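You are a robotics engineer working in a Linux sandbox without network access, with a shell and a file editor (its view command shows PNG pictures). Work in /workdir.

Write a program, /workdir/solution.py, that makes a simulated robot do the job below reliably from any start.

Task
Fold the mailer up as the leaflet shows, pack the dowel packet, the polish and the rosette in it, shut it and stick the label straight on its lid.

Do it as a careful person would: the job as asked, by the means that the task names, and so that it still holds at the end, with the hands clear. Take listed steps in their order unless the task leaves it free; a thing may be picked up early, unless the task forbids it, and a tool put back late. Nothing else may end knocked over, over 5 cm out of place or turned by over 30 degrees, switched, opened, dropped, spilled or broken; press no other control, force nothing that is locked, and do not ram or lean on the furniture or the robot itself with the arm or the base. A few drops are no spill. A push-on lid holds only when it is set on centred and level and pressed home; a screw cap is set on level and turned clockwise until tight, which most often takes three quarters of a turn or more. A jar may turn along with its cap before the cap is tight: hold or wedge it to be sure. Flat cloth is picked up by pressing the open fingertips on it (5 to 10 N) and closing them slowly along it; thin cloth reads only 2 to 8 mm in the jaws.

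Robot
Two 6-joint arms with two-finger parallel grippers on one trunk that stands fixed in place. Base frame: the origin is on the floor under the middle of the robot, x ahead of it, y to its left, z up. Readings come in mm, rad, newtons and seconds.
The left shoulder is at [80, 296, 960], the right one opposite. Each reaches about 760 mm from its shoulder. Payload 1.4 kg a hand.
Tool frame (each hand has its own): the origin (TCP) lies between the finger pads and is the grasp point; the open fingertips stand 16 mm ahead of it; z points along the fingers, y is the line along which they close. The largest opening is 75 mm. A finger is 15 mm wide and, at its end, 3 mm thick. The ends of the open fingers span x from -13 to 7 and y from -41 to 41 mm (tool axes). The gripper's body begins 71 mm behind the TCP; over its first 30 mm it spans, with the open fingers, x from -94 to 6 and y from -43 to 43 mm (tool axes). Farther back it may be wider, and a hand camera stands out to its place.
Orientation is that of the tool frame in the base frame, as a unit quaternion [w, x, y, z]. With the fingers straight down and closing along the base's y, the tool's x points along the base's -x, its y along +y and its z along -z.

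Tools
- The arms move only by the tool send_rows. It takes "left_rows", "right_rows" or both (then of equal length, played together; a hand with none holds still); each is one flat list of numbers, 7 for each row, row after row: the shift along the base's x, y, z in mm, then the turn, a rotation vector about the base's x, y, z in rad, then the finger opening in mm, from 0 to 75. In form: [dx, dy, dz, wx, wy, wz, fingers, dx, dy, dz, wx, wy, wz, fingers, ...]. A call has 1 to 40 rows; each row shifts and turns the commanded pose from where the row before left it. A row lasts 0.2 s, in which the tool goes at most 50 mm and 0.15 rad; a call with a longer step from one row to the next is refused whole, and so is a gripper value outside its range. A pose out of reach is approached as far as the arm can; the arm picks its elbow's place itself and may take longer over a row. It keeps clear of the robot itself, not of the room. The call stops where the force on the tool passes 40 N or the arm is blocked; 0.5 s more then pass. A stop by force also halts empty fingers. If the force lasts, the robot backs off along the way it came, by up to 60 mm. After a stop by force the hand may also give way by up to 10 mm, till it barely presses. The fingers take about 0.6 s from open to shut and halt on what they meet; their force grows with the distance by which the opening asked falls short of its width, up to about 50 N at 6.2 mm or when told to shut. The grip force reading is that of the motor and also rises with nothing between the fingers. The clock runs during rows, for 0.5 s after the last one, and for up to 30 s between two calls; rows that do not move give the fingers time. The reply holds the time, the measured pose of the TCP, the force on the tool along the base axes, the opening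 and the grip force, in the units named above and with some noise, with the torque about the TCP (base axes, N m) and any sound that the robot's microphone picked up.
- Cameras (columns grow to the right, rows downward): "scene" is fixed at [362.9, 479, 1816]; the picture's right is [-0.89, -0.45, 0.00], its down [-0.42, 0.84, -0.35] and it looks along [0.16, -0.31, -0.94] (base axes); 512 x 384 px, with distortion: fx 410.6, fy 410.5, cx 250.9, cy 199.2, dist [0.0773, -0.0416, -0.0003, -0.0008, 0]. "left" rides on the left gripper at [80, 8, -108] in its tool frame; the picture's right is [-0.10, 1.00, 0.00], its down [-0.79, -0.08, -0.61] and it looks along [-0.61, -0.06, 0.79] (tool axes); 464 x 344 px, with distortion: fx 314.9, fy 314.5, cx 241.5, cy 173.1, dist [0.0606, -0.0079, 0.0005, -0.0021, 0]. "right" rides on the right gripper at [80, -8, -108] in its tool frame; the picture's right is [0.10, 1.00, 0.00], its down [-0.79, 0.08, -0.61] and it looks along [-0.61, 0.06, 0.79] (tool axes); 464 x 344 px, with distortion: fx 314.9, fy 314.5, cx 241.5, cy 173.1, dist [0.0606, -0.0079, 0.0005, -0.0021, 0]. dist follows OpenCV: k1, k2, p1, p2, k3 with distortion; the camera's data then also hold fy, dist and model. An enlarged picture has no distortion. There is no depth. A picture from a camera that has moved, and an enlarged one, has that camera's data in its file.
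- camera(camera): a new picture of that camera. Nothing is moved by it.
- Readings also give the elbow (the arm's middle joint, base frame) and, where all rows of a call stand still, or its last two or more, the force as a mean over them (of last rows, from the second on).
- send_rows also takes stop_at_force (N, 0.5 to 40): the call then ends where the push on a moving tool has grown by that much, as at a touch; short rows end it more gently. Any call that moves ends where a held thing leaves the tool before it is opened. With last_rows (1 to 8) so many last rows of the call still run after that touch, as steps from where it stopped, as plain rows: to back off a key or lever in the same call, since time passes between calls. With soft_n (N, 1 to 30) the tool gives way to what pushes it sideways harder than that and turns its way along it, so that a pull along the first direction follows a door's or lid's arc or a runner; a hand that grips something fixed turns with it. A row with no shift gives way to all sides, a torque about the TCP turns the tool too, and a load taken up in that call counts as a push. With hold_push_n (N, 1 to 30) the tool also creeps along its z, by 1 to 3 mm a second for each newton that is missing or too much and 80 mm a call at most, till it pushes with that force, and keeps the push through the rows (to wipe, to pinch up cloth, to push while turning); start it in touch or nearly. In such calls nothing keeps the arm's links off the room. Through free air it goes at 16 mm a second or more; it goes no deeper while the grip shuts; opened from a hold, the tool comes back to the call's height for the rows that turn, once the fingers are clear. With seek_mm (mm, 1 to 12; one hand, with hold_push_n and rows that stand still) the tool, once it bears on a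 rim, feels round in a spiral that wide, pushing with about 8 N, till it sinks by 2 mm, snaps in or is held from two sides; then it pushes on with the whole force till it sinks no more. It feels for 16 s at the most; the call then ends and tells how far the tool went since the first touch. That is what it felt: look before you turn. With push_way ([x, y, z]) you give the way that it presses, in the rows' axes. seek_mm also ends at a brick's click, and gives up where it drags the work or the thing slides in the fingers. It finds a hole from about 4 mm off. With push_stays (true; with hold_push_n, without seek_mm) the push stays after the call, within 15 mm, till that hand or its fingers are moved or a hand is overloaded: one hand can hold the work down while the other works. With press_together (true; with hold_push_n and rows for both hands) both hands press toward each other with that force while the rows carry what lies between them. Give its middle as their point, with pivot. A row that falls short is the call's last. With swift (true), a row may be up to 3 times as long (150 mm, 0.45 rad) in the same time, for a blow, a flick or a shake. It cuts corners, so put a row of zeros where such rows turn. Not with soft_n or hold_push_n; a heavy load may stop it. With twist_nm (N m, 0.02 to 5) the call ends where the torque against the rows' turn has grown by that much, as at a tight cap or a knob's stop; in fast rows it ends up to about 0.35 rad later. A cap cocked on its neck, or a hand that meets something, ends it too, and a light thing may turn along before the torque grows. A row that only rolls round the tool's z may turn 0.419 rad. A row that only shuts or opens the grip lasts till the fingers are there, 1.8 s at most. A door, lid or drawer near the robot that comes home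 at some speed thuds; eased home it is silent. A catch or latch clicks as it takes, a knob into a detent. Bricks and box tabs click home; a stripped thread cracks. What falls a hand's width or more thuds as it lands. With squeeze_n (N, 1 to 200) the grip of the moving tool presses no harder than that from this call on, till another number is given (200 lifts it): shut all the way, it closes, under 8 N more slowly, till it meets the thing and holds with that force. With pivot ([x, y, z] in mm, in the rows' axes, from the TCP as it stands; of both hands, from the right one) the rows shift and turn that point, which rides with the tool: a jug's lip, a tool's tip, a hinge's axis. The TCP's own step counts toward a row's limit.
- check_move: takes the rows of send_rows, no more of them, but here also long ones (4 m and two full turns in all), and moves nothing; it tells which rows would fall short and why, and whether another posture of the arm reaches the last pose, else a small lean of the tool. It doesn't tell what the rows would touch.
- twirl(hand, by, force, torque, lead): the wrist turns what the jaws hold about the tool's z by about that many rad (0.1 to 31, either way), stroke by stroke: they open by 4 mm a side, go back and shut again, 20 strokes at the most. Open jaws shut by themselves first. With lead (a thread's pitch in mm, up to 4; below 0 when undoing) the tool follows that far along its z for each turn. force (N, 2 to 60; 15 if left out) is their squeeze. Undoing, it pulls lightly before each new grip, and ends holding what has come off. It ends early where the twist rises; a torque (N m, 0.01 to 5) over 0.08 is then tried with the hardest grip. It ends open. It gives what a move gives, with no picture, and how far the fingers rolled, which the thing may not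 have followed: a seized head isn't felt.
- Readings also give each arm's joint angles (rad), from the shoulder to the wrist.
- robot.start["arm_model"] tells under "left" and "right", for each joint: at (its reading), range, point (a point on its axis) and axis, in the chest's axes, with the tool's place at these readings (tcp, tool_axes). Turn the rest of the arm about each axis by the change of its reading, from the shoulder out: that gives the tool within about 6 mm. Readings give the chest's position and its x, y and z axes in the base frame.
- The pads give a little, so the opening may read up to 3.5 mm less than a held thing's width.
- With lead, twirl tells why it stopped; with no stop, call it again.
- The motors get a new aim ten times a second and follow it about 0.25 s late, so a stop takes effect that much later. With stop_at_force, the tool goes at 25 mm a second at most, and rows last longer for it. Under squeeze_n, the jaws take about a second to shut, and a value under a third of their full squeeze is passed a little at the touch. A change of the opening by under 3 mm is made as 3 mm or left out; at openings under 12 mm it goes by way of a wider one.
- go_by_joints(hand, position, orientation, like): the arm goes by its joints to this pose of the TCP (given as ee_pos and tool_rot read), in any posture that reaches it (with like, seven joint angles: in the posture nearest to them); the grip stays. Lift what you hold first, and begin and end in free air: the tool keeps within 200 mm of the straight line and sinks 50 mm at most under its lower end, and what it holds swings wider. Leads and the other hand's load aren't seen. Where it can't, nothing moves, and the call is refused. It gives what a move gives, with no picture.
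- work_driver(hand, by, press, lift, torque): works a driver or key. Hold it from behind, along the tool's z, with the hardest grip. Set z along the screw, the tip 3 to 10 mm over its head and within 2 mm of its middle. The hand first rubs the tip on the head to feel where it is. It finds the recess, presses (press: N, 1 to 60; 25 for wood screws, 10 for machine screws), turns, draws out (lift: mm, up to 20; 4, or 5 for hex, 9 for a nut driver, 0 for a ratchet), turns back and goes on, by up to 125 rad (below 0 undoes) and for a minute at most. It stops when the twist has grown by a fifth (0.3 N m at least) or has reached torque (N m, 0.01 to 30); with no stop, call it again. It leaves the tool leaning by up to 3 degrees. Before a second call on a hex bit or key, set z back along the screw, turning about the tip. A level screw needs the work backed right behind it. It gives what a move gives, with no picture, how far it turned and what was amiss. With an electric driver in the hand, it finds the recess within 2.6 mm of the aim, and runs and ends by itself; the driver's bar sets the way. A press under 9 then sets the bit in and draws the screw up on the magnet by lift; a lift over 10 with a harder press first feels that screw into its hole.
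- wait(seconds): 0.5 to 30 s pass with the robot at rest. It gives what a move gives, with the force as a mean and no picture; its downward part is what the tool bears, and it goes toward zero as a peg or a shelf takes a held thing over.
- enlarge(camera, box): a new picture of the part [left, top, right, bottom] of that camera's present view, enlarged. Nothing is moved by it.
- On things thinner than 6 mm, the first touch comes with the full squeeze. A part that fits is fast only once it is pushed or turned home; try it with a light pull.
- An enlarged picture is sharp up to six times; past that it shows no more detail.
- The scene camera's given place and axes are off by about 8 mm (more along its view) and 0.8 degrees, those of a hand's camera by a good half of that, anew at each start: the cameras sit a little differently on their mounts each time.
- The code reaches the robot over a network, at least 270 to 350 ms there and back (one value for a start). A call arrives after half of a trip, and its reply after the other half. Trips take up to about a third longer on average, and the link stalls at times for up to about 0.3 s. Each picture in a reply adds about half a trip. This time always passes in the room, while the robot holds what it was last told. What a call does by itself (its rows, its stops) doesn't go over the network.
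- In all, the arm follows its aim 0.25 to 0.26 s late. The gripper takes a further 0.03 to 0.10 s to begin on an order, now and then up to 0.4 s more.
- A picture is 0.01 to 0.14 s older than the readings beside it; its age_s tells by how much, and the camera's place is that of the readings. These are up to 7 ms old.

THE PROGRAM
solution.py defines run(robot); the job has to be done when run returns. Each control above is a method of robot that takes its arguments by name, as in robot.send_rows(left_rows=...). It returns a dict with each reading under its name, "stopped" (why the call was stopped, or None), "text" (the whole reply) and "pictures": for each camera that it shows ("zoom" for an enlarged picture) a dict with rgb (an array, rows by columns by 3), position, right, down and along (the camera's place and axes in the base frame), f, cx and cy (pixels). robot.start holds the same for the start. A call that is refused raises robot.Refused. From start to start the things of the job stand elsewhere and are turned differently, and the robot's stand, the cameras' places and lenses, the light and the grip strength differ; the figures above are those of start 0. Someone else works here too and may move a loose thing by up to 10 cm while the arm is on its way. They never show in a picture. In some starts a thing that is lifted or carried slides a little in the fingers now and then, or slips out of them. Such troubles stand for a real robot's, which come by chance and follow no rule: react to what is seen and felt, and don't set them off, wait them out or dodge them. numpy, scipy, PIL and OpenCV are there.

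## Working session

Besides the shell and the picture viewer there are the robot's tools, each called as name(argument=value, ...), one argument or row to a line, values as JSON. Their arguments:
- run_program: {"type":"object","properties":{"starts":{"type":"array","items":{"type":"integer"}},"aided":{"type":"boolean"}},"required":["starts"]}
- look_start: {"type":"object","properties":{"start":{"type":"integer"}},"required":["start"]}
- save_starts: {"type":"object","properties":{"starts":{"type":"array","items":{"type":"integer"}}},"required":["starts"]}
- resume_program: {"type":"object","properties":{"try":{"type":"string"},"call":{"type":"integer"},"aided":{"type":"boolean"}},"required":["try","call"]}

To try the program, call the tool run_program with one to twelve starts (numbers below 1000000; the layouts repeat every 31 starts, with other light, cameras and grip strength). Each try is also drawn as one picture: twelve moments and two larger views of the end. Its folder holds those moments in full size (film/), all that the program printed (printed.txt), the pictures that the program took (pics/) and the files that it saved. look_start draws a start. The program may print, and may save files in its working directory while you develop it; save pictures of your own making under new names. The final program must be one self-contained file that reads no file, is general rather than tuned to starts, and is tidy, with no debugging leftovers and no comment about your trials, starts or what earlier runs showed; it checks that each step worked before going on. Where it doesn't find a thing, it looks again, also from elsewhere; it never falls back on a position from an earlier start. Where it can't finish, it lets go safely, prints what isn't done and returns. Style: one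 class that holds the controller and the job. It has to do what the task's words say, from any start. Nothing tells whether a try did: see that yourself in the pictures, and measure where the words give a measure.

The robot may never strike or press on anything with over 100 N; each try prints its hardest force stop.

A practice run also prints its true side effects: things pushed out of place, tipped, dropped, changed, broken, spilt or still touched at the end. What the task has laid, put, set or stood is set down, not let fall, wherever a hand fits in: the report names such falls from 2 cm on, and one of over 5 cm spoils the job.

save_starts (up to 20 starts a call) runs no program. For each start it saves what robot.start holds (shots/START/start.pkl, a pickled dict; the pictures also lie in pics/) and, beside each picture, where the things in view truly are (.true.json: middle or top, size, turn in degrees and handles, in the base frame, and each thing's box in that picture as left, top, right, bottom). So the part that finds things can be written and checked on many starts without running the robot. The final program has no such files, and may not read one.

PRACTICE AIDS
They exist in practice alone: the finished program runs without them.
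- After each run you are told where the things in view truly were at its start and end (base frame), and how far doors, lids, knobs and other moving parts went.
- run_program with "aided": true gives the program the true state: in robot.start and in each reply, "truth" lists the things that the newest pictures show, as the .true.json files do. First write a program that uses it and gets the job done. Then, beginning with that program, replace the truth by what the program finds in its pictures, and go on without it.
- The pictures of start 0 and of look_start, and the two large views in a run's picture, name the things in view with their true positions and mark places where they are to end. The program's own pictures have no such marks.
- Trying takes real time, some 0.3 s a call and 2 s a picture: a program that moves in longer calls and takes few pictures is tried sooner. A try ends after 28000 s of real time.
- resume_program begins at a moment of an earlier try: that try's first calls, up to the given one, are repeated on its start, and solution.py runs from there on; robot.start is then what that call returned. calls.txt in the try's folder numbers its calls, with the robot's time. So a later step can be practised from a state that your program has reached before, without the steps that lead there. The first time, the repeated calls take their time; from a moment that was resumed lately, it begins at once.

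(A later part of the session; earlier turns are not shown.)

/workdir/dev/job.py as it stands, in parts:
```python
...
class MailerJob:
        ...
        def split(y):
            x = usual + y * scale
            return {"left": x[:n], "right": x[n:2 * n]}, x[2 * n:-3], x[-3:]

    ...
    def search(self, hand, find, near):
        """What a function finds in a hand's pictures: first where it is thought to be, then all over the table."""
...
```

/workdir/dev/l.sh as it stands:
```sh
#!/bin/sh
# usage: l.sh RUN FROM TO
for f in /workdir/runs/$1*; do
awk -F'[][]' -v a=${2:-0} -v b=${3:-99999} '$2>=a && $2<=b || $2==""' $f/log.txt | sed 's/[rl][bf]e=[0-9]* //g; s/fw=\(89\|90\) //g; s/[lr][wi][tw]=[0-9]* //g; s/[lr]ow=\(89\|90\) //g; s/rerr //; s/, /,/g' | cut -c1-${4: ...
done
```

```bash
cd /workdir/dev; for s in 31 43 48 47; do echo == $s; ./l.sh 095_start$s 40 3000 170 | grep -E "plan|touch|loaded|\] up|spread|lifted|seen|FAIL|STOP|Error|peek" | sed 's/<function MailerJob\.//; s/ at 0x[0-9a-f]*>//; s/functools.partial(//' | head -24; done
```

```text
== 31
[57] seen [439.6,270.1,-89.2]  | true  (([445.0,272.0,743.0],-89.0),([441.0,272.0,741.0],-89.0)) 0.2
[66] touch l tipM [45.5,-0.9,6.4] err [-0.7,-0.9,-1.5] 0.2 F [-1.2,0.7,6.4] g 60.0
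[76] seen [439.1,260.0,-88.2]  | true  (([445.0,262.0,743.0],-88.0),([441.0,261.0,741.0],-88.0)) 0.2
[82] touch l tipM [45.2,-0.3,6.5] err [-1.0,-0.3,-1.4] 0.3 F [-0.9,0.2,5.2] g 60.0
[92] seen [438.3,250.3,-87.0]  | true  (([444.0,252.0,743.0],-87.0),([440.0,252.0,742.0],-87.0)) 0.2
[97] touch l tipM [49.3,0.4,6.5] err [3.2,0.4,-1.4] 0.6 F [0.1,-0.6,6.0] g 60.0
[107] seen [436.8,241.3,-86.4]  | true  (([443.0,243.0,743.0],-86.0),([439.0,243.0,741.0],-86.0)) 0.2
[115] touch l tipM [46.4,1.2,6.1] err [0.3,1.2,-1.8] 0.3 F [0.1,0.8,5.1] g 60.0
[125] seen [435.2,230.4,-85.3]  | true  (([441.0,232.0,743.0],-85.0),([437.0,232.0,741.0],-85.0)) 0.2
[131] touch l tipM [48.8,-0.5,6.7] err [2.6,-0.5,-1.3] 0.2 F [-0.7,-0.0,3.8] g 60.0
[141] seen [435.3,222.9,-84.3]  | true  (([441.0,225.0,743.0],-84.0),([437.0,224.0,741.0],-84.0)) 0.2
[149] touch l tipM [45.3,-0.7,6.5] err [-0.9,-0.7,-1.4] 0.2 F [-0.2,0.9,7.4] g 60.0
[159] seen [436.4,214.9,-83.3]  | true  (([442.0,217.0,743.0],-83.0),([438.0,216.0,741.0],-83.0)) 0.2
[159] plan right (3.0,scoop_way,'front wall'),62,10,32,45,-1) -7.3 [24.5,-2.2,6.5] [0.4,-0.3,-0.9] [-0.7,-0.7,0.0
[171] loaded r tipM [-58.8,-66.1,8.7] err [10.3,4.2,-8.9] 2.0 F [3.8,-6.4,0.2] g 70.4
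[172] STOPPED stopped in row 17 (right hand): the arm was blocked (hand on something outside); the commanded pose is now the measured one
[173] up r tipM [-55.9,-70.8,15.2] err [0.0,-0.5,-0.5] 0.1 F [-0.5,-1.2,-1.0] g 70.0
[174] peek fw=5 bw=0 | in ([443.0,216.0,743.0],-83.0)
[182] seen [436.7,214.3,-83.2] fw=1 | true fw=0 bw=0 (([443.0,216.0,743.0],-83.0),([439.0,216.0,742.0],-83.0)) 0.7
[182] plan right (3.0,scoop_way,'front wall'),26,10,32,45,-1) -0.7 [-36.9,-0.6,4.7] [-0.2,-0.2,-1.0] [-0.7,0.7,0.
[195] loaded r tipM [-26.3,-67.3,13.3] err [6.8,3.0,-4.2] 1.3 F [3.0,-6.4,0.5] g 70.4
[196] STOPPED stopped in row 17 (right hand): the arm was blocked (hand on something outside); the commanded pose is now the measured one
[197] up r tipM [-21.9,-71.9,18.7] err [0.5,-0.7,-0.7] 0.2 F [-0.7,-0.6,-1.1] g 70.0
[198] peek fw=5 | in ([443.0,216.0,743.0],-83.0)
== 43
[57] seen [437.3,260.3,-121.9]  | true  (([437.0,268.0,743.0],-122.0),([434.0,270.0,741.0],-122.0)) 0.2
[64] touch l tipM [46.4,-2.8,6.3] err [0.2,-2.8,-1.6] 0.7 F [-0.3,0.1,5.5] g 59.9
[77] seen [393.6,198.4,-62.4]  | true l=0 (([394.0,210.0,743.0],-62.0),([390.0,208.0,742.0],-62.0)) 0.7
[82] touch l tipM [47.1,-0.8,6.7] err [0.9,-0.8,-1.2] 0.2 F [-0.2,-0.7,4.7] g 59.9
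[92] seen [395.4,191.6,-62.0]  | true (([396.0,203.0,743.0],-62.0),([392.0,201.0,741.0],-62.0)) 0.6
[100] touch l tipM [46.0,2.7,6.8] err [-0.2,2.8,-1.1] 0.5 F [-1.3,-0.1,6.7] g 59.9
[110] seen [395.9,186.4,-62.0]  | true (([396.0,198.0,743.0],-62.0),([393.0,196.0,741.0],-62.0)) 0.6
[115] touch l tipM [47.1,-0.6,7.1] err [0.9,-0.6,-0.8] 0.3 F [0.7,1.0,7.7] g 59.9
[125] seen [396.9,180.3,-61.9]  | true (([397.0,192.0,743.0],-62.0),([394.0,190.0,741.0],-62.0)) 0.6
[131] touch l tipM [47.1,-0.4,7.0] err [0.9,-0.4,-0.9] 0.6 F [-0.2,0.2,6.5] g 59.9
[143] seen [398.0,173.8,-61.6]  | true (([398.0,185.0,743.0],-61.0),([395.0,183.0,741.0],-61.0)) 0.6
[149] touch l tipM [45.9,-1.3,6.8] err [-0.3,-1.3,-1.1] 0.4 F [-1.2,-0.8,6.2] g 59.9
[164] seen [395.5,170.3,-62.0]  | true (([396.0,182.0,743.0],-62.0),([392.0,180.0,741.0],-62.0)) 0.9
[164] plan right (3.8,scoop_way,'front wall'),50,10,23,30,-1) -2.7 [30.5,3.5,5.2] [0.1,-0.3,-0.9] [-0.9,-0.4,0.0]
[177] loaded r tipM [-50.9,-67.4,9.9] err [4.1,0.8,0.4] 0.8 F [1.6,-5.6,0.4] g 70.3
[178] up r tipM [-49.0,-67.0,23.9] err [6.0,-12.2,-20.5] 3.0 F [1.1,-5.4,-3.2] g 70.3
[179] peek fw=12 | in ([396.0,182.0,743.0],-62.0)
[187] seen [395.6,170.4,-62.1]  | true fw=0 (([396.0,182.0,743.0],-62.0),([392.0,180.0,742.0],-62.0)) 1.8
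[187] plan right (2.8,scoop_way,'front wall'),38,10,23,15,-1) -3.8 [30.5,3.5,5.2] [0.1,-0.3,-0.9] [-0.9,-0.4,0.0]
[198] loaded r tipM [-38.4,-67.3,9.0] err [2.1,0.5,1.9] 0.3 F [1.9,-6.3,0.0] g 70.3
[199] up r tipM [-38.5,-65.3,22.3] err [2.1,-10.9,-19.7] 2.5 F [0.4,-6.3,-3.5] g 70.3
[200] peek fw=15 | in ([396.0,182.0,743.0],-62.0)
[208] seen [395.7,170.4,-62.2] fw=2 | true fw=2 (([396.0,182.0,743.0],-62.0),([392.0,180.0,741.0],-62.0)) 0.8
[208] plan right (2.8,scoop_way,'front wall'),38,10,23,15,-1) -3.8 [30.5,3.5,5.2] [0.1,-0.3,-0.9] [-0.9,-0.4,0.0]
== 48
[55] seen [522.1,275.1,-86.3]  | true  (([525.0,286.0,743.0],-86.0),([521.0,286.0,741.0],-86.0)) 0.2
[64] touch l tipM [105.8,-2.7,12.3] err [-0.1,-2.7,-1.5] 0.7 F [-0.2,-1.5,5.0] g 59.7
[74] seen [501.3,236.1,-82.7]  | true  (([504.0,247.0,743.0],-82.0),([500.0,247.0,742.0],-82.0)) 0.4
[86] touch l tipM [47.5,-2.2,6.6] err [1.3,-2.3,-1.4] 0.5 F [-0.5,-0.2,6.4] g 59.7
[96] seen [500.9,225.2,-82.1]  | true  (([504.0,236.0,743.0],-82.0),([500.0,236.0,742.0],-82.0)) 0.2
[104] touch l tipM [104.8,-1.8,12.5] err [-1.2,-1.9,-1.2] 0.6 F [0.2,-0.1,4.7] g 59.7
[114] seen [487.6,206.8,-80.6]  | true  (([490.0,218.0,743.0],-80.0),([486.0,217.0,742.0],-80.0)) 0.5
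[121] touch l tipM [46.2,0.4,6.9] err [0.0,0.4,-1.1] 0.6 F [0.6,2.0,8.7] g 60.1
[131] seen [487.4,197.5,-80.3]  | true  (([490.0,209.0,743.0],-80.0),([486.0,208.0,741.0],-80.0)) 0.2
[139] touch l tipM [105.7,-2.7,12.8] err [-0.2,-2.7,-0.9] 0.7 F [-0.3,-0.6,4.7] g 59.7
[149] seen [481.4,196.8,-81.1]  | true  (([484.0,208.0,743.0],-81.0),([480.0,207.0,741.0],-81.0)) 0.4
[157] touch l tipM [49.4,1.1,6.6] err [3.2,1.1,-1.3] 0.6 F [0.6,3.0,8.6] g 59.7
[167] seen [478.7,189.6,-81.1]  | true  (([482.0,201.0,743.0],-81.0),([478.0,200.0,741.0],-81.0)) 0.2
[167] plan right (2.0,scoop_way,'front wall'),74,10,32,30,-1) -1.4 [-41.4,3.4,6.6] [0.5,-0.2,-0.9] [-0.4,-0.9,0.0
[180] loaded r tipM [-72.1,-69.3,9.9] err [6.9,0.3,-5.1] 1.7 F [4.2,-7.3,0.5] g 70.3
[181] up r tipM [-72.6,-67.4,21.4] err [6.4,-11.3,-28.5] 3.5 F [2.1,-7.4,-2.5] g 70.6
[182] peek fw=13 | in ([482.0,200.0,743.0],-81.0)
[191] seen [478.9,189.6,-81.0] fw=1 | true fw=1 (([482.0,200.0,743.0],-81.0),([478.0,200.0,742.0],-81.0)) 0.7
[191] plan right (1.0,scoop_way,'front wall'),-26,10,32,15,-1) 4.4 [-29.5,4.4,6.5] [0.5,-0.2,-0.9] [-0.3,-0.9,0.0
[202] loaded r tipM [31.4,-67.3,11.7] err [8.0,1.7,-1.0] 1.3 F [2.7,-6.1,0.8] g 70.3
[203] up r tipM [31.2,-65.0,25.3] err [7.8,-9.4,-22.3] 2.8 F [2.2,-5.5,-3.5] g 70.6
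[204] peek fw=16 low=0 | in ([482.0,200.0,743.0],-81.0)
[212] seen [479.4,189.4,-80.9] fw=3 | true fw=3 low=0 (([482.0,200.0,743.0],-81.0),([478.0,200.0,742.0],-81.0)) 0.8
[212] plan right (3.0,scoop_way,'front wall'),-26,10,32,45,-1) 9.6 [-21.9,-3.6,6.3] [0.4,-0.2,-0.9] [-0.4,-0.9,0.
== 47
[55] seen [447.7,202.9,-135.6]  | true  (([448.0,206.0,743.0],-136.0),([445.0,209.0,741.0],-136.0)) 0.2
[66] touch l tipM [-45.7,1.6,7.0] err [0.5,1.6,-0.9] 0.3 F [-0.7,1.5,6.1] g 59.9
[76] seen [452.2,210.2,-136.1]  | true  (([453.0,214.0,743.0],-136.0),([450.0,217.0,742.0],-136.0)) 0.2
[82] touch l tipM [46.2,0.1,6.6] err [0.0,0.1,-1.3] 0.3 F [-1.0,1.1,7.0] g 59.9
[92] seen [445.7,205.0,-135.3]  | true  (([446.0,209.0,743.0],-135.0),([443.0,211.0,741.0],-135.0)) 0.2
[99] touch l tipM [-46.7,1.7,6.5] err [-0.5,1.7,-1.5] 0.4 F [-0.1,0.2,7.2] g 59.9
[109] seen [448.8,211.5,-135.5]  | true  (([449.0,215.0,743.0],-136.0),([447.0,218.0,742.0],-136.0)) 0.2
[116] touch l tipM [47.7,-3.2,5.9] err [1.5,-3.2,-2.0] 0.9 F [0.2,-1.4,6.2] g 59.9
[129] seen [425.3,103.6,-1.2]  | true l=0 (([423.0,113.0,743.0],-1.0),([423.0,109.0,742.0],-1.0)) 0.9
[134] touch l tipM [-48.6,2.2,6.6] err [-2.4,2.2,-1.4] 0.9 F [0.8,-0.4,7.5] g 59.9
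[146] seen [440.6,97.1,2.4]  | true  (([439.0,107.0,743.0],3.0),([439.0,103.0,741.0],3.0)) 1.3
[152] touch l tipM [-49.2,-0.6,6.6] err [-3.1,-0.6,-1.4] 0.7 F [0.1,-1.2,6.0] g 59.9
[164] seen [446.2,94.5,4.3]  | true  (([444.0,104.0,743.0],5.0),([444.0,100.0,741.0],5.0)) 0.9
[164] plan left (8.0,notch_way,0.6,-16) -12.2 [-12.1,6.6,5.3] [0.8,-0.0,-0.5] [-0.5,0.2,-0.8] 0.0 16.3
[175] touch l tipM [0.4,-101.4,0.2] err [0.4,2.6,0.2] 0.2 F [1.2,-0.8,9.5] g 0.0
[176] spread l tipM [0.1,-98.7,0.4] err [0.1,5.3,0.2] 0.8 F [-2.1,-2.7,7.0] g 14.1
[177] lifted l tipM [-0.4,-96.5,25.5] err [-0.4,-4.3,-8.4] 0.8 F [1.9,-7.7,-3.9] g 14.4
[178] peek fw=25 low=0 | in ([443.0,105.0,743.0],4.0)
[188] seen [445.2,95.0,3.6] fw=10 | true fw=9 low=0 (([443.0,105.0,743.0],4.0),([443.0,101.0,741.0],4.0)) 1.1
[195] touch l tipM [-48.8,1.0,6.8] err [-2.6,1.0,-1.1] 0.8 F [-0.5,-0.1,7.7] g 59.9
[208] seen [437.9,123.0,-6.8] fw=12 | true (([437.0,133.0,743.0],-7.0),([436.0,129.0,741.0],-7.0)) 0.8
[213] touch l tipM [-51.0,1.0,5.9] err [-4.9,1.0,-2.1] 1.4 F [0.7,-0.3,6.7] g 59.9
[222] seen [422.3,137.2,-34.0] fw=14 | true (([422.0,146.0,743.0],-34.0),([420.0,143.0,742.0],-34.0)) 0.5
[222] plan right (3.5,-30,(35,0),-15,-1) 8.7 [50.6,18.2,6.7] [0.3,-0.4,-0.8] [-0.8,-0.6,0.0] 36.0 16.6
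```

```bash
cd /workdir/dev; ./l.sh 095_start31 57 110 150 | grep -v match; ./l.sh 095_start43 57 92 150| grep -v match
```

```text
[57] seen [439.6,270.1,-89.2]  | true  (([445.0,272.0,743.0],-89.0),([441.0,272.0,741.0],-89.0)) 0.2
[57] MARK STEP find the blank t 154.5
[57] fold lift the front wall None
[58] best 66.3 6 120
[58] target [379.6,255.1,-59.2] ('left',5,array([379.59047945,255.13354749,-59.23283498]))
[60] refine left [-0.6,0.4,-0.0] 84.3 95
[66] touch l tipM [45.5,-0.9,6.4] err [-0.7,-0.9,-1.5] 0.2 F [-1.2,0.7,6.4] g 60.0
[67] rubbed l tipM [56.9,-1.7,6.7] err [-1.7,-1.7,0.3] 0.5 F [-1.8,-2.0,3.3] g 59.8
[68] rubbed l tipM [50.7,1.7,7.3] err [4.0,-1.3,0.9] 0.7 F [1.6,1.8,1.2] g 60.0
[69] rubbed l tipM [59.4,-1.6,6.6] err [0.7,1.4,0.2] 0.5 F [-2.2,-1.9,3.5] g 59.8
[70] rubbed l tipM [51.5,-2.0,7.1] err [4.9,4.0,0.7] 1.3 F [2.3,2.4,1.7] g 60.0
[71] rubbed l tipM [61.4,0.8,6.6] err [2.7,-5.2,0.1] 1.6 F [-2.2,-2.0,2.2] g 60.0
[76] seen [439.1,260.0,-88.2]  | true  (([445.0,262.0,743.0],-88.0),([441.0,261.0,741.0],-88.0)) 0.2
[76] target [379.6,255.1,-59.2] ('left',5,array([379.06019365,260.03989269,-58.18129605]))
[78] refine left [-0.6,0.2,-0.2] 80.6 92
[82] touch l tipM [45.2,-0.3,6.5] err [-1.0,-0.3,-1.4] 0.3 F [-0.9,0.2,5.2] g 60.0
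[83] rubbed l tipM [57.4,-1.4,6.7] err [-1.3,-1.4,0.2] 0.3 F [-2.6,-1.8,3.1] g 59.8
[84] rubbed l tipM [49.7,3.1,7.2] err [3.0,0.1,0.7] 0.5 F [2.3,3.1,2.5] g 60.0
[85] rubbed l tipM [58.9,-0.8,6.5] err [0.2,2.2,0.0] 0.7 F [-3.3,-1.0,2.5] g 60.0
[86] rubbed l tipM [51.7,-1.3,7.0] err [5.0,4.8,0.4] 1.2 F [2.0,3.2,1.0] g 60.0
[87] rubbed l tipM [60.7,1.6,6.6] err [2.0,-4.3,0.1] 1.6 F [-2.8,-1.9,2.1] g 60.0
[92] seen [438.3,250.3,-87.0]  | true  (([444.0,252.0,743.0],-87.0),([440.0,252.0,742.0],-87.0)) 0.2
[92] target [379.6,255.1,-59.2] ('left',5,array([378.29872679,250.25157427,-57.03083174]))
[94] refine left [-0.5,0.2,-0.2] 83.4 93
[97] touch l tipM [49.3,0.4,6.5] err [3.2,0.4,-1.4] 0.6 F [0.1,-0.6,6.0] g 60.0
[98] rubbed l tipM [57.4,-0.3,6.7] err [-1.3,-0.3,0.2] 0.3 F [-2.5,-2.3,2.9] g 59.8
[99] rubbed l tipM [50.4,3.1,7.2] err [3.7,0.1,0.7] 0.8 F [1.4,1.3,0.9] g 60.0
[100] rubbed l tipM [59.3,-1.2,6.8] err [0.6,1.8,0.3] 0.8 F [-1.6,-0.9,2.7] g 60.0
[101] rubbed l tipM [49.8,-2.8,7.2] err [3.1,3.2,0.7] 1.0 F [2.1,0.6,0.6] g 60.0
[102] rubbed l tipM [60.0,1.5,6.8] err [1.3,-4.5,0.3] 1.3 F [-1.3,-1.3,2.1] g 60.0
[107] seen [436.8,241.3,-86.4]  | true  (([443.0,243.0,743.0],-86.0),([439.0,243.0,741.0],-86.0)) 0.2
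[107] target [379.6,255.1,-59.2] ('left',5,array([376.76014415,256.34481691,-56.40853751]))
[109] refine left [-0.8,0.1,-0.2] 83.6 94
  File "/workdir/dev/wrap.py",line 83,in go_on
    s.persist(step);s.mark('STEP '+name)
    ~~~~~~~~~^^^^^^
  File "/workdir/dev/job.py",line 2653,in persist
    if not step():
           ~~~~^^
  File "/workdir/dev/job.py",line 2506,in fold_once
    self.begin(name)
    ~~~~~~~~~~^^^^^^
  File "/workdir/dev/wrap.py",line 92,in begin
                                          ^^^^^^^^^^^^^^^^^^^^^^^^^^^^^^^^^
TimeoutError: tries lift the front wall

[57] seen [437.3,260.3,-121.9]  | true  (([437.0,268.0,743.0],-122.0),([434.0,270.0,741.0],-122.0)) 0.2
[57] MARK STEP find the blank t 157.6
[57] fold lift the front wall None
[58] best 85.0 6 40
[58] target [332.3,140.3,-24.4] ('left',14,array([332.31756032,140.28553871,-24.3543327 ]))
[60] refine left [-0.4,-2.1,-0.1] 74.3 78
[64] touch l tipM [46.4,-2.8,6.3] err [0.2,-2.8,-1.6] 0.7 F [-0.3,0.1,5.5] g 59.9
[65] rubbed l tipM [58.7,-0.8,6.7] err [0.0,-0.8,0.4] 0.6 F [-0.8,1.6,1.3] g 59.9
[66] rubbed l tipM [52.1,0.8,6.3] err [5.4,-2.2,0.0] 1.2 F [2.5,-1.6,2.7] g 59.9
[67] rubbed l tipM [60.7,-1.2,5.5] err [2.0,1.8,-0.8] 1.0 F [-1.4,1.5,1.0] g 59.9
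[68] rubbed l tipM [52.7,-5.4,3.2] err [6.0,0.6,-3.1] 1.2 F [2.9,-2.0,2.3] g 59.9
[70] slid l tipM [56.1,-4.9,4.9] err [0.9,-4.9,1.7] 1.3 F [-0.2,-3.1,2.7] g 59.9
[71] slid l tipM [52.9,1.5,6.3] err [-2.3,1.5,3.1] 0.5 F [-0.7,2.7,3.3] g 59.9
[77] seen [393.6,198.4,-62.4]  | true l=0 (([394.0,210.0,743.0],-62.0),([390.0,208.0,742.0],-62.0)) 0.7
[77] target [332.3,140.3,-24.4] ('left',6,array([333.55396008,138.4451702 ,-24.89364572]))
[79] refine left [-0.6,-0.7,-1.3] 71.6 81
[82] touch l tipM [47.1,-0.8,6.7] err [0.9,-0.8,-1.2] 0.2 F [-0.2,-0.7,4.7] g 59.9
[83] rubbed l tipM [54.9,-0.7,7.4] err [-3.8,-0.7,0.6] 0.8 F [-2.5,-1.1,3.4] g 59.9
[84] rubbed l tipM [50.7,2.3,7.0] err [4.0,-0.7,0.2] 0.7 F [3.2,0.3,3.2] g 59.9
[85] rubbed l tipM [57.9,-1.6,7.0] err [-0.8,1.5,0.2] 0.3 F [-3.1,-0.7,2.7] g 59.9
[86] rubbed l tipM [53.9,-1.8,6.9] err [7.2,4.2,0.2] 1.7 F [3.2,0.8,2.3] g 59.9
[87] rubbed l tipM [55.9,0.4,7.3] err [-2.7,-5.6,0.6] 1.7 F [-2.9,0.1,3.1] g 59.9
[92] seen [395.4,191.6,-62.0]  | true (([396.0,203.0,743.0],-62.0),([392.0,201.0,741.0],-62.0)) 0.6
[92] target [332.3,140.3,-24.4] ('left',6,array([335.36803014,146.61495238,-24.54573346]))
  File "/workdir/dev/wrap.py",line 83,in go_on
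    s.persist(step);s.mark('STEP '+name)
    ~~~~~~~~~^^^^^^
  File "/workdir/dev/job.py",line 2653,in persist
    if not step():
           ~~~~^^
  File "/workdir/dev/job.py",line 2506,in fold_once
    self.begin(name)
    ~~~~~~~~~~^^^^^^
  File "/workdir/dev/wrap.py",line 92,in begin
                                          ^^^^^^^^^^^^^^^^^^^^^^^^^^^^^^^^^
TimeoutError: tries lift the front wall
```

```bash
cd /workdir/dev; ls ../runs/095_start31/*l.png | head -12 | xargs -n1 basename | tr '\n' ' '; ls ../runs/095_start43/*l.png | head -16| xargs -n1 basename | tr '\n' ' '; cat mont.py; python3 - <<'E'
import cv2,numpy as np
fs=['095_start31/p0072l','095_start31/p0088l','095_start31/p0103l','095_start43/p0069l','095_start43/p0088l','094_start3/p0068l']
ims=[cv2.resize(cv2.imread(f'/workdir/runs/{f}.png'),(480,360)) for f in fs]
cv2.imwrite('/workdir/pics/a.png',np.vstack([np.hstack(ims[:3]),np.hstack(ims[3:])]))
E
```

```text
p0008l.png p0010l.png p0012l.png p0014l.png p0016l.png p0019l.png p0021l.png p0023l.png p0025l.png p0027l.png p0060l.png p0072l.png p0008l.png p0010l.png p0012l.png p0014l.png p0017l.png p0019l.png p0021l.png p0023l.png p0025l.png p0027l.png p0060l.png p0069l.png p0077l.png p0079l.png p0088l.png p0094l.png import sys,cv2,numpy as np,glob,os
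# mont.py run pattern cols width
d=sorted(glob.glob('/workdir/runs/*'))[-1] if sys.argv[1]=='-' else glob.glob(f'/workdir/runs/{sys.argv[1]}*')[0]
fs=[f for p in sys.argv[2].split(',') for f in sorted(glob.glob(d+'/'+p+'.png'))];n=int(sys.argv[3]);w=int(sys.argv[4])
ims=[]
for f in fs:
    i=cv2.resize(cv2.imread(f),(w,w*3//4),interpolation=cv2.INTER_AREA if w<464 else cv2.INTER_CUBIC)
    i=(255*(i/255.)**.75).astype(np.uint8)
    cv2.putText(i,os.path.basename(f)[:-4],(3,14),0,.5,(0,255,255),1);ims.append(i)
while len(ims)%n: ims.append(ims[0]*0)
cv2.imwrite('/workdir/pics/a.png',np.vstack([np.hstack(ims[i:i+n]) for i in range(0,len(ims),n)]))
print(d,len(fs))
```

View /workdir/pics/a.png

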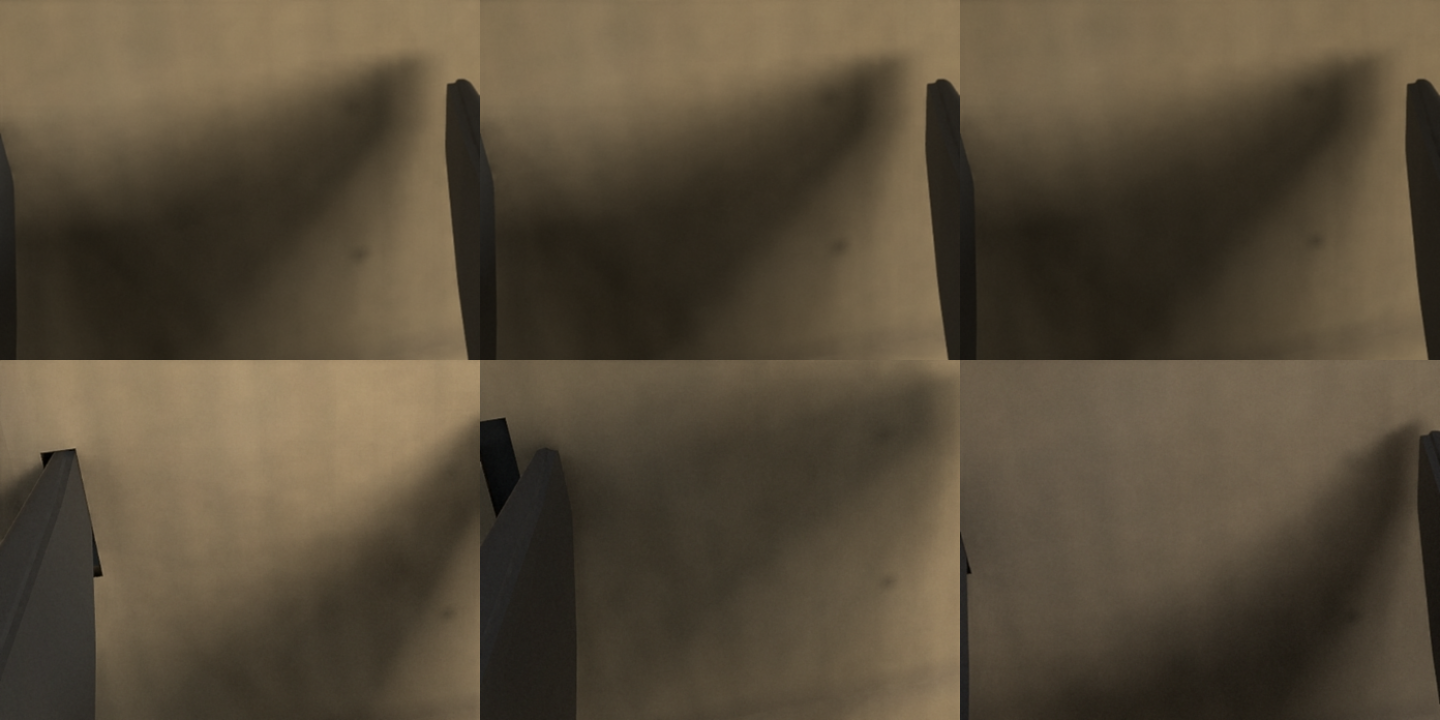

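```bash
cd /workdir/dev; cat > /tmp/x.py <<'E'
import re,glob,ast,numpy as np
for d in sorted(glob.glob('/workdir/runs/09[15]_*')):
    L=open(d+'/log.txt').read().split('\n');out=[];last=None;rubs=[];slid=0;t=None
    for l in L:
        m=re.search(r'\] (rubbed|touch|slid) (.) tipM (\[.*?\]) err (\[.*?\])',l)
        if m:
            p=ast.literal_eval(m[3]);e=ast.literal_eval(m[4])
            if m[1]=='touch': t=p;rubs=[];slid=0
            elif m[1]=='rubbed': rubs.append((p,e));h=m[2]
            else: slid+=1
        m=re.search(r'\] seen (\[.*?\])',l)
        if m:
            P=np.array(ast.literal_eval(m[1]))
            if rubs:
                a=np.radians(last[2]);dx=(P-last)[:2]@[np.cos(a),np.sin(a)]*np.sign(t[0])
                out.append(f"{h}{abs(t[0]):.0f}/{t[2]:.0f}:"+(f"OK{len(rubs)}s{slid}" if slid else f"x{dx:.0f}"))
            last=P;rubs=[]
    print(d[-7:],' '.join(out))
E
python3 /tmp/x.py
```

```text
_start0 
_start1 
start11 
start13 
start14 
_start2 
_start3 
_start5 
_start6 
_start8 
_start9 
start31 l46/6:x10 l45/6:x10 l49/6:x9 l46/6:x11 l49/7:x7 l45/6:x8 l45/6:x8 l46/6:x6 l44/7:x9 l102/12:OK1s2 l47/6:x7 l44/6:x8
start32 l50/7:x6 l48/7:x8 l48/7:x9 l49/7:x8 l46/7:x8 l49/7:x5 l46/8:x7 l49/8:x5 l49/8:x4 l49/8:x5 l48/8:x4 l48/8:x9 l48/8:x6 l46/8:x7 l48/7:x11 l46/8:x15 l48/7:x10 l47/8:x14 l47/8:x3 l46/8:x11 l48/7:x14 l44/8:x11 l47/8:x9 l48/7:x13 l46/8:x12
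start33 
start34 l102/13:OK1s5 l48/7:x10 l45/7:x11 l46/7:x10 l45/7:x10 l46/7:x9 l45/7:x11 l48/7:x10 l45/7:x10 l45/7:x9 l48/7:x10 l102/13:x6 l46/7:x12 l49/7:x10 l48/7:x11 l48/7:x10 l46/7:x11 l46/7:x4 l46/7:x6 l48/8:x6 l48/8:x7 l48/7:x6 l45/8:x9 l48/8:x9 l49/8:x8 l46/7:x11 l48/7:x10 l46/7:x10 l48/7:x9 l47/8:x11 l47/7:x11 l49/7:x11 l49/7:x12 l48/7:x13 l49/7:x10 l45/7:x12 l46/8:OK4s3
start35 l50/7:OK2s4
start38 l48/7:x10 l48/8:x10 l48/8:x11 l48/8:x10 l48/7:x10 l48/7:x11 l48/8:x9 l48/8:x10 l47/8:x5 l46/8:x6 l48/8:x5 l48/8:x8 l48/8:x8 l48/8:x5 l48/8:x4 l48/8:x8 l46/8:x8 l48/8:x7 l47/8:x7 l48/8:x8 l50/7:x5 l47/8:x7 l45/8:x6 l46/8:x4 l47/8:x5 l46/8:x8 l46/8:x5 l47/7:x4 l46/8:x5 l47/8:x3 l45/8:x4 l44/7:x5 l46/8:x4 l45/8:x4 l45/8:x5
start43 l46/6:OK4s2 l47/7:x7 l46/7:x5 l47/7:x6 l47/7:x6 l46/7:OK4s2
start44 l104/12:OK1s2 l102/13:OK1s2 l44/7:x9 l44/6:x8 l102/12:OK1s2 l45/6:x8
start47 l46/7:x8 l46/7:x8 l47/6:x7 l48/6:OK2s6 l49/7:OK4s1 l49/7:OK4s1 l49/7:OK4s2 l51/6:OK2s2
start48 l106/12:OK1s2 l48/7:x11 l105/12:OK1s2 l46/7:x9 l106/13:OK1s2 l49/7:x7
start50 l46/6:x10 l44/7:x10 l48/6:x11 l46/6:x10 l45/7:x10 l48/6:OK5s5
start56 l48/7:x10 l47/7:x10 l50/7:x9 l48/7:x9 l46/7:x7 l45/7:x10 l47/7:x8 l48/8:x10 l45/7:x10 l46/7:x9 l46/7:x10 l46/7:x8 l46/7:x9 l48/7:x10 l46/7:x5 l46/7:x7 l49/7:OK4s3
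```

```bash
cd /workdir/dev; cat > /tmp/x.py <<'E'
import re,glob,ast,numpy as np
for d in sorted(glob.glob('/workdir/runs/095_*')):
    L=open(d+'/log.txt').read().split('\n');slid=[];rub=None
    for l in L:
        m=re.search(r"\] target \[.*?\] \('(.*?)', (\d+), array\(\[(.*?)\]",l)
        if m: n=int(m[2]);goal=np.array([float(v) for v in m[3].split(',')]);slid=[];rub=None
        m=re.search(r'\] (rubbed|slid) (.) tipM (\[.*?\]) err (\[.*?\])',l)
        if m:
            p=ast.literal_eval(m[3])
            if m[1]=='rubbed': rub=p
            else: slid.append(p[2])
        m=re.search(r'\] seen (\[.*?\])',l)
        if m:
            P=np.array(ast.literal_eval(m[1]))
            if slid: print(d[-2:],'slot' if rub else 'grip',rub and (rub[0],rub[2]),'cells',n,'z',slid,'from',last.round(),'miss',((P-goal+180)%360-180).round())
            last=P;slid=[]
E
python3 /tmp/x.py
```

```text
31 slot (108.8, 11.5) cells 5 z [12.8, 12.9] from [432. 191. -79.] miss [ 47. -27. -25.]
34 slot (-109.8, 13.3) cells 17 z [12.5, 11.6, 10.8, 11.4, 12.0] from [ 522.  262. -116.] miss [141.  38.  52.]
34 slot (56.4, 6.2) cells 12 z [6.1, 6.5, 6.3] from [ 430.  294. -101.] miss [ 9. 11. -4.]
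35 slot (-52.6, 3.8) cells 13 z [5.1, 5.6, 5.7, 5.4] from [358. 164. -81.] miss [8. 2. 2.]
43 slot (52.7, 3.2) cells 14 z [4.9, 6.3] from [ 437.  260. -122.] miss [ 61.  58. -38.]
43 slot (55.3, 7.2) cells 6 z [7.3, 6.8] from [398. 174. -62.] miss [ 58.  27. -38.]
44 slot (110.0, 12.8) cells 7 z [13.7, 13.7] from [461. 159. -70.] miss [ 73.  30. -38.]
44 slot (108.5, 12.6) cells 6 z [14.2, 14.1] from [444. 144. -71.] miss [ 63.  25. -39.]
44 slot (107.6, 12.3) cells 6 z [14.2, 14.1] from [435. 122. -72.] miss [ 55.  19. -38.]
47 slot (54.7, 5.4) cells 21 z [4.7, 4.5, 4.8, 5.7, 5.7, 5.4] from [ 449.  212. -136.] miss [ 6. -3. -1.]
47 slot (-56.2, 6.3) cells 4 z [7.6] from [425. 104.  -1.] miss [-15. -21. -19.]
47 slot (-55.7, 6.1) cells 3 z [7.0] from [441.  97.   2.] miss [ -9. -18. -13.]
47 slot (-55.4, 6.2) cells 6 z [6.2, 6.1] from [445.  95.   4.] miss [  8. -17.  27.]
47 slot (-56.5, 2.7) cells 5 z [3.4, 3.5] from [438. 123.  -7.] miss [-1. -1.  3.]
48 slot (109.6, 12.0) cells 7 z [13.5, 13.3] from [522. 275. -86.] miss [ 69.  51. -41.]
48 slot (107.4, 12.4) cells 6 z [14.1, 14.3] from [501. 225. -82.] miss [ 62.  27. -36.]
48 slot (109.4, 12.9) cells 6 z [14.3, 14.8] from [487. 198. -80.] miss [ 54.  14. -38.]
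50 slot (-62.6, 4.2) cells 17 z [4.3, 4.5, 4.2, 4.5, 4.7] from [ 461.  219. -106.] miss [ 1. 10. -2.]
50 grip None cells 18 z [182.8, 182.6, 183.1, 184.5, 185.2] from [ 358.  209. -185.] miss [-12.   7.  -1.]
50 grip None cells 3 z [183.1] from [ 391.  -39. -111.] miss [ 1. -2. -1.]
56 slot (-52.5, 3.8) cells 10 z [5.6, 5.8, 5.8] from [497. 282.  68.] miss [-1. -1.  2.]
```

```bash
cd /workdir/dev; for s in 33 35 56 32 44 38 34 47; do echo == $s; ./l.sh 095_start$s 40 3000 150 | grep -E "plan|loaded|\] up|spread|lifted|FAIL|STOP|Error|peek" | sed 's/<function MailerJob\.//; s/ at 0x[0-9a-f]*>//; s/functools.partial(//; s/| in.*//' | head -17 | cut -c1-110; done
```

```text
== 33
[55] plan left (8.25,notch_way,0.15,-8) -4.7 [-40.6,-4.8,5.3] [0.7,-0.3,-0.7] [-0.5,0.5,-0.7] 0.0 15.9
[71] spread l tipM [-2.2,-102.3,-1.5] err [-2.2,1.7,-0.8] 0.8 F [-1.2,-3.9,7.6] g 14.0
[72] lifted l tipM [-4.1,-66.2,20.9] err [-4.1,26.2,-9.9] 5.5 F [1.9,-2.0,-0.1] g 19.1
[73] peek low=0 
[83] plan left (8.25,notch_way,0.15,-8) -3.2 [-40.6,-4.8,5.3] [0.7,-0.3,-0.7] [-0.5,0.5,-0.7] 0.0 15.8
[104] spread l tipM [-1.6,-101.2,-0.6] err [-1.6,2.8,0.0] 0.7 F [-2.3,-2.4,6.6] g 14.0
[105] lifted l tipM [-3.7,-64.2,21.8] err [-3.7,28.1,-9.0] 5.9 F [1.4,-2.5,-0.6] g 19.4
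[106] peek low=0 row=0 
[116] plan left (10.25,notch_way,0,-3) -3.6 [-30.3,11.7,5.2] [0.7,0.0,-0.8] [-0.7,-0.3,-0.6] 0.0 12.4
[131] spread l tipM [0.6,-99.3,-1.9] err [0.6,4.7,-1.0] 1.1 F [-1.9,-0.8,6.6] g 14.0
[132] lifted l tipM [-0.0,-64.7,24.6] err [-0.0,27.5,-5.3] 5.8 F [2.1,-3.1,-1.2] g 19.1
[133] peek low=0 fw=0 bw=0 row=0 
[136] FAILURE the left hand cannot reach [499.  76. 785.] ['fold_once','carry_out','lift','lift_by_notch','mov
[140] plan left (9.0,notch_way,0,-8) -1.7 [-40.6,-4.8,5.3] [0.7,-0.3,-0.7] [-0.5,0.5,-0.7] 0.0 15.6
[153] spread l tipM [0.6,-99.7,-1.2] err [0.6,4.3,-0.1] 0.5 F [-2.7,-1.1,5.6] g 14.0
[154] lifted l tipM [-3.3,-58.2,22.7] err [-3.3,34.0,-7.0] 7.0 F [0.9,-1.1,0.2] g 19.1
[155] peek low=0 fw=0 row=0 
== 35
[75] plan left (9.75,notch_way,0,-5) -1.8 [11.8,0.7,5.0] [-0.0,-0.8,-0.6] [0.1,-0.6,0.8] 0.0 14.9
[87] spread l tipM [12.1,-103.7,-0.0] err [12.1,0.3,0.6] 2.3 F [2.4,-6.0,7.5] g 14.2
[88] lifted l tipM [-1.2,-74.4,32.5] err [-1.2,17.8,2.3] 4.2 F [0.3,-0.7,-2.2] g 18.5
[89] peek low=0 
[98] plan left (10.25,notch_way,0,-3) -1.7 [11.8,0.7,5.0] [-0.0,-0.8,-0.6] [0.1,-0.6,0.8] 0.0 15.4
[111] spread l tipM [8.1,-102.8,0.5] err [8.1,1.2,0.5] 1.7 F [1.3,-5.5,5.6] g 14.6
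[112] lifted l tipM [-2.3,-76.3,33.6] err [-2.3,15.9,2.8] 3.9 F [-0.1,-1.3,-1.0] g 18.9
[113] peek fw=0 low=0 
[122] plan left (10.25,notch_way,0,-3) 0.6 [11.8,0.7,5.0] [-0.0,-0.8,-0.6] [0.1,-0.6,0.8] 0.0 15.8
[137] spread l tipM [10.9,-105.8,-0.9] err [10.9,-1.8,0.4] 2.3 F [3.1,-6.0,9.4] g 15.0
[138] lifted l tipM [-3.2,-75.1,32.4] err [-3.2,17.1,2.9] 4.0 F [-0.1,-0.7,-0.5] g 19.0
[139] peek fw=0 low=0 
[149] plan left (10.25,notch_way,0,-3) -0.4 [11.8,0.7,5.0] [-0.0,-0.8,-0.6] [0.1,-0.6,0.8] 0.0 16.2
[165] spread l tipM [8.2,-102.7,0.5] err [8.2,1.3,0.8] 1.8 F [2.2,-5.7,5.7] g 14.3
[166] lifted l tipM [-4.5,-76.0,33.9] err [-4.5,16.2,3.4] 4.2 F [-0.8,-0.2,-1.4] g 18.6
[167] peek low=0 
TimeoutError: tries lift the front wall
== 56
[338] plan left (7.5,notch_way,0.3,-8) -3.8 [-39.2,5.4,6.0] [0.6,0.3,-0.8] [-0.8,0.2,-0.5] 0.0 15.8
[352] spread l tipM [-0.5,-99.7,-0.8] err [-0.5,4.3,0.4] 0.7 F [-1.9,-3.1,7.7] g 14.2
[353] lifted l tipM [-3.0,-67.8,24.0] err [-3.0,24.5,-7.1] 4.8 F [1.6,-1.7,-0.4] g 19.1
[354] peek low=0 row=0 
[364] plan left (8.25,notch_way,0.15,-8) -2.3 [-39.2,5.4,6.0] [0.6,0.3,-0.8] [-0.8,0.2,-0.5] 0.0 15.5
[378] spread l tipM [-1.3,-100.0,-1.1] err [-1.3,4.0,0.1] 0.8 F [-1.0,-5.0,8.0] g 13.9
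[379] lifted l tipM [-5.3,-69.4,24.4] err [-5.3,22.9,-6.0] 4.5 F [1.5,-1.6,-0.4] g 18.8
[380] peek low=0 
[390] plan left (9.0,notch_way,0.15,-5) -0.9 [-39.2,5.4,6.0] [0.6,0.3,-0.8] [-0.8,0.2,-0.5] 0.0 15.4
[403] spread l tipM [-2.0,-100.3,-0.3] err [-2.0,3.7,0.4] 1.2 F [-3.2,-3.8,6.7] g 13.9
[404] lifted l tipM [-4.8,-70.0,24.4] err [-4.8,22.3,-6.4] 4.5 F [1.3,-2.0,-0.7] g 18.5
[405] peek low=0 row=0 
[415] plan left (9.0,notch_way,0,-8) -1.1 [-39.2,5.4,6.0] [0.6,0.3,-0.8] [-0.8,0.2,-0.5] 0.0 15.2
[427] spread l tipM [-1.2,-99.9,-0.5] err [-1.2,4.1,0.4] 0.8 F [-0.7,-5.0,7.6] g 13.9
[428] lifted l tipM [-6.6,-62.7,25.0] err [-6.5,29.5,-4.9] 6.0 F [0.8,-1.2,-1.6] g 19.1
[429] peek low=0 row=0 
TimeoutError: tries lift the front wall
== 32
[148] plan left (5.2,scoop_way,'front wall'),-74,10,16,-30,-1) -3.2 [66.4,12.9,5.8] [-0.5,-0.
[158] loaded l tipM [73.1,-67.0,3.8] err [-5.9,0.8,-1.3] 1.6 F [-2.4,-9.0,1.4] g 70.8
[159] up l tipM [74.0,-58.5,32.9] err [-5.0,-4.1,-7.2] 1.9 F [-3.7,-6.5,-3.1] g 70.6
[160] peek fw=34 
[497] FAILURE the mailer cannot be made out ['fold_once','relocate','check','inspect']
[509] FAILURE the mailer cannot be made out ['check','inspect']
[521] FAILURE the mailer cannot be made out ['check','inspect']
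[535] FAILURE the mailer cannot be made out ['check','inspect']
[547] FAILURE the mailer cannot be made out ['check','inspect']
[559] FAILURE the mailer cannot be made out ['check','inspect']
== 44
[151] plan right (0.0,scoop_way,'front wall'),62,10,32,0,-1) 8.0 [-44.7,10.6,3.2] [-0.0,0.0,-
[155] STOPPED stopped in row 5 (left hand): the force on the tool passed its limit at 40 N (the readings are f
[159] FAILURE the right arm finds no free way ['fold_once','carry_out','go','travel','free_route']
[161] plan right (0.0,scoop_way,'front wall'),62,10,32,0,-1) 7.6 [-44.7,10.6,3.2] [-0.0,0.0,-
[166] FAILURE the right arm finds no free way ['fold_once','carry_out','go','travel','free_route']
[168] plan left (1.0,scoop_way,'front wall'),62,10,32,-15,1) 8.4 [2.2,-4.0,7.2] [-0.6,-0.1,-0
[179] loaded l tipM [-57.1,-69.4,13.8] err [2.4,-0.4,1.0] 0.8 F [-1.3,-7.1,1.3] g 70.4
[180] up l tipM [-57.5,-61.0,40.9] err [1.9,-5.4,-6.8] 2.1 F [2.1,-3.6,-5.3] g 70.4
[181] peek fw=32 
[188] plan right (3.5,-75,(35,0),15,1) 10.8 [2.7,8.0,3.0] [-0.0,-0.0,-1.0] [-0.6,0.8,0.0] 62.0 18.5
[198] [13] plan [0.  0.  0.1] extra [0. 0. 0.] r tipM [74.8,-101.7,1.3] err [-0.2,-7.2,-2.5] 1.6 F [0.7,-3.1,2
[199] [21] plan [0.  0.4 1. ] extra [-0.5  1.4 -1.1] r tipM [75.1,-101.4,1.2] err [0.1,-7.1,-2.7] 1.5 F [1.2,-
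[200] [30] plan [0.  1.2 2.1] extra [-0.9  2.3 -1.7] r tipM [76.0,-99.9,3.8] err [1.0,-7.9,-6.1] 1.7 F [-0.3,-
[201] [40] plan [0.  2.1 2.4] extra [-0.8  2.5 -1.4] r tipM [76.3,-97.2,11.9] err [1.3,-9.8,-8.0] 1.7 F [1.0,-
[202] [40] plan [0.  2.1 2.4] extra [-0.7  2.8 -0.9] r tipM [76.6,-96.5,13.3] err [1.6,-9.0,-6.6] 1.7 F [1.1,-
[203] [52] plan [0.  2.5 2. ] extra [-0.8  2.8 -0.8] r tipM [76.8,-94.8,17.0] err [1.8,-13.0,-10.5] 2.8 F [1.0
[204] STOPPED stopped in row 5 (right hand): the arm was blocked (hand on something outside); the commanded po
== 38
[53] plan right (3.8,scoop_way,'front wall'),-74,10,23,30,-1) 5.7 [1.8,7.8,3.2] [0.0,0.0,-1.0
[65] loaded r tipM [76.1,-67.5,8.3] err [7.1,0.7,-1.3] 1.3 F [3.6,-6.1,1.9] g 70.5
[66] up r tipM [76.3,-64.3,23.9] err [7.3,-9.5,-20.6] 2.9 F [-1.3,-4.5,-3.9] g 70.5
[67] peek fw=18 
[75] plan right (4.8,scoop_way,'front wall'),-38,10,23,45,-1) 7.5 [-17.8,16.5,5.0] [-0.0,-0.3
[85] loaded r tipM [36.2,-66.9,10.5] err [5.3,2.0,-1.9] 1.4 F [3.7,-5.5,2.1] g 70.5
[86] up r tipM [38.7,-64.1,24.9] err [7.8,-8.7,-22.4] 2.8 F [-2.8,-4.5,-5.8] g 70.5
[87] peek fw=18 low=0 
[674] FAILURE the mailer cannot be made out ['fold_once','relocate','check','inspect']
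[686] FAILURE the mailer cannot be made out ['check','inspect']
TimeoutError: quorum
== 34
[664] FAILURE the mailer cannot be slid to where the hands reach it []
[666] FAILURE the mailer cannot be slid to where the hands reach it []
[667] FAILURE the mailer cannot be slid to where the hands reach it []
[668] FAILURE the mailer cannot be slid to where the hands reach it []
[669] FAILURE the mailer cannot be slid to where the hands reach it []
[670] FAILURE the mailer cannot be slid to where the hands reach it []
== 47
[164] plan left (8.0,notch_way,0.6,-16) -12.2 [-12.1,6.6,5.3] [0.8,-0.0,-0.5] [-0.5,0.2,-0.8] 0.0 16.3
[176] spread l tipM [0.1,-98.7,0.4] err [0.1,5.3,0.2] 0.8 F [-2.1,-2.7,7.0] g 14.1
[177] lifted l tipM [-0.4,-96.5,25.5] err [-0.4,-4.3,-8.4] 0.8 F [1.9,-7.7,-3.9] g 14.4
[178] peek fw=25 low=0 
[222] plan right (3.5,-30,(35,0),-15,-1) 8.7 [50.6,18.2,6.7] [0.3,-0.4,-0.8] [-0.8,-0.6,0.0] 36.0 16.6
[234] [14] plan [0.  0.  0.1] extra [0. 0. 0.] r tipM [31.9,-100.8,2.2] err [1.9,-4.8,-1.7] 0.7 F [-0.6,-3.9,3
[235] [21] plan [0.  0.4 1. ] extra [ 0.   0.8 -0.4] r tipM [31.0,-100.2,2.4] err [1.0,-6.0,-1.4] 1.0 F [-0.6,
[236] [30] plan [0.  1.2 2.1] extra [ 0.4  2.2 -1.5] r tipM [30.6,-99.4,2.8] err [0.6,-7.5,-7.6] 1.6 F [-0.4,-
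[237] [41] plan [0.  2.1 2.4] extra [ 0.3  2.4 -0.8] r tipM [29.8,-97.5,10.1] err [-0.2,-10.2,-10.0] 2.5 F [-0
[238] [41] plan [0.  2.1 2.4] extra [ 0.3  3.  -0.1] r tipM [30.0,-96.9,11.5] err [-0.0,-9.6,-8.7] 2.4 F [-0.4
[239] [52] plan [0.  2.5 2. ] extra [0.3 3.  0.3] r tipM [29.3,-94.6,16.8] err [-0.7,-12.9,-11.0] 3.2 F [-0.5,
[240] STOPPED stopped in row 5 (right hand): the arm was blocked (hand on something outside); the commanded po
[241] [52] plan [0.  2.5 2. ] extra [0.4 2.9 0.4] r tipM [27.6,-100.2,13.4] err [0.3,-2.0,-1.1] 0.5 F [0.5,-1.
[242] peek row=0 fw=16 bw=0 
[250] plan right (3.5,-30,(35,0),-15,-1) 8.9 [50.6,18.2,6.7] [0.3,-0.4,-0.8] [-0.8,-0.6,0.0] 36.0 18.7
[261] [7] plan [0.  0.  0.1] extra [0. 0. 0.] r tipM [31.7,-104.2,1.7] err [1.7,-8.7,-2.2] 1.5 F [-2.1,-7.4,6.
[262] [15] plan [0.  0.4 1.3] extra [ 0.5  1.9 -1.4] r tipM [31.5,-103.9,1.8] err [1.5,-8.0,-2.1] 1.5 F [-2.0,
```

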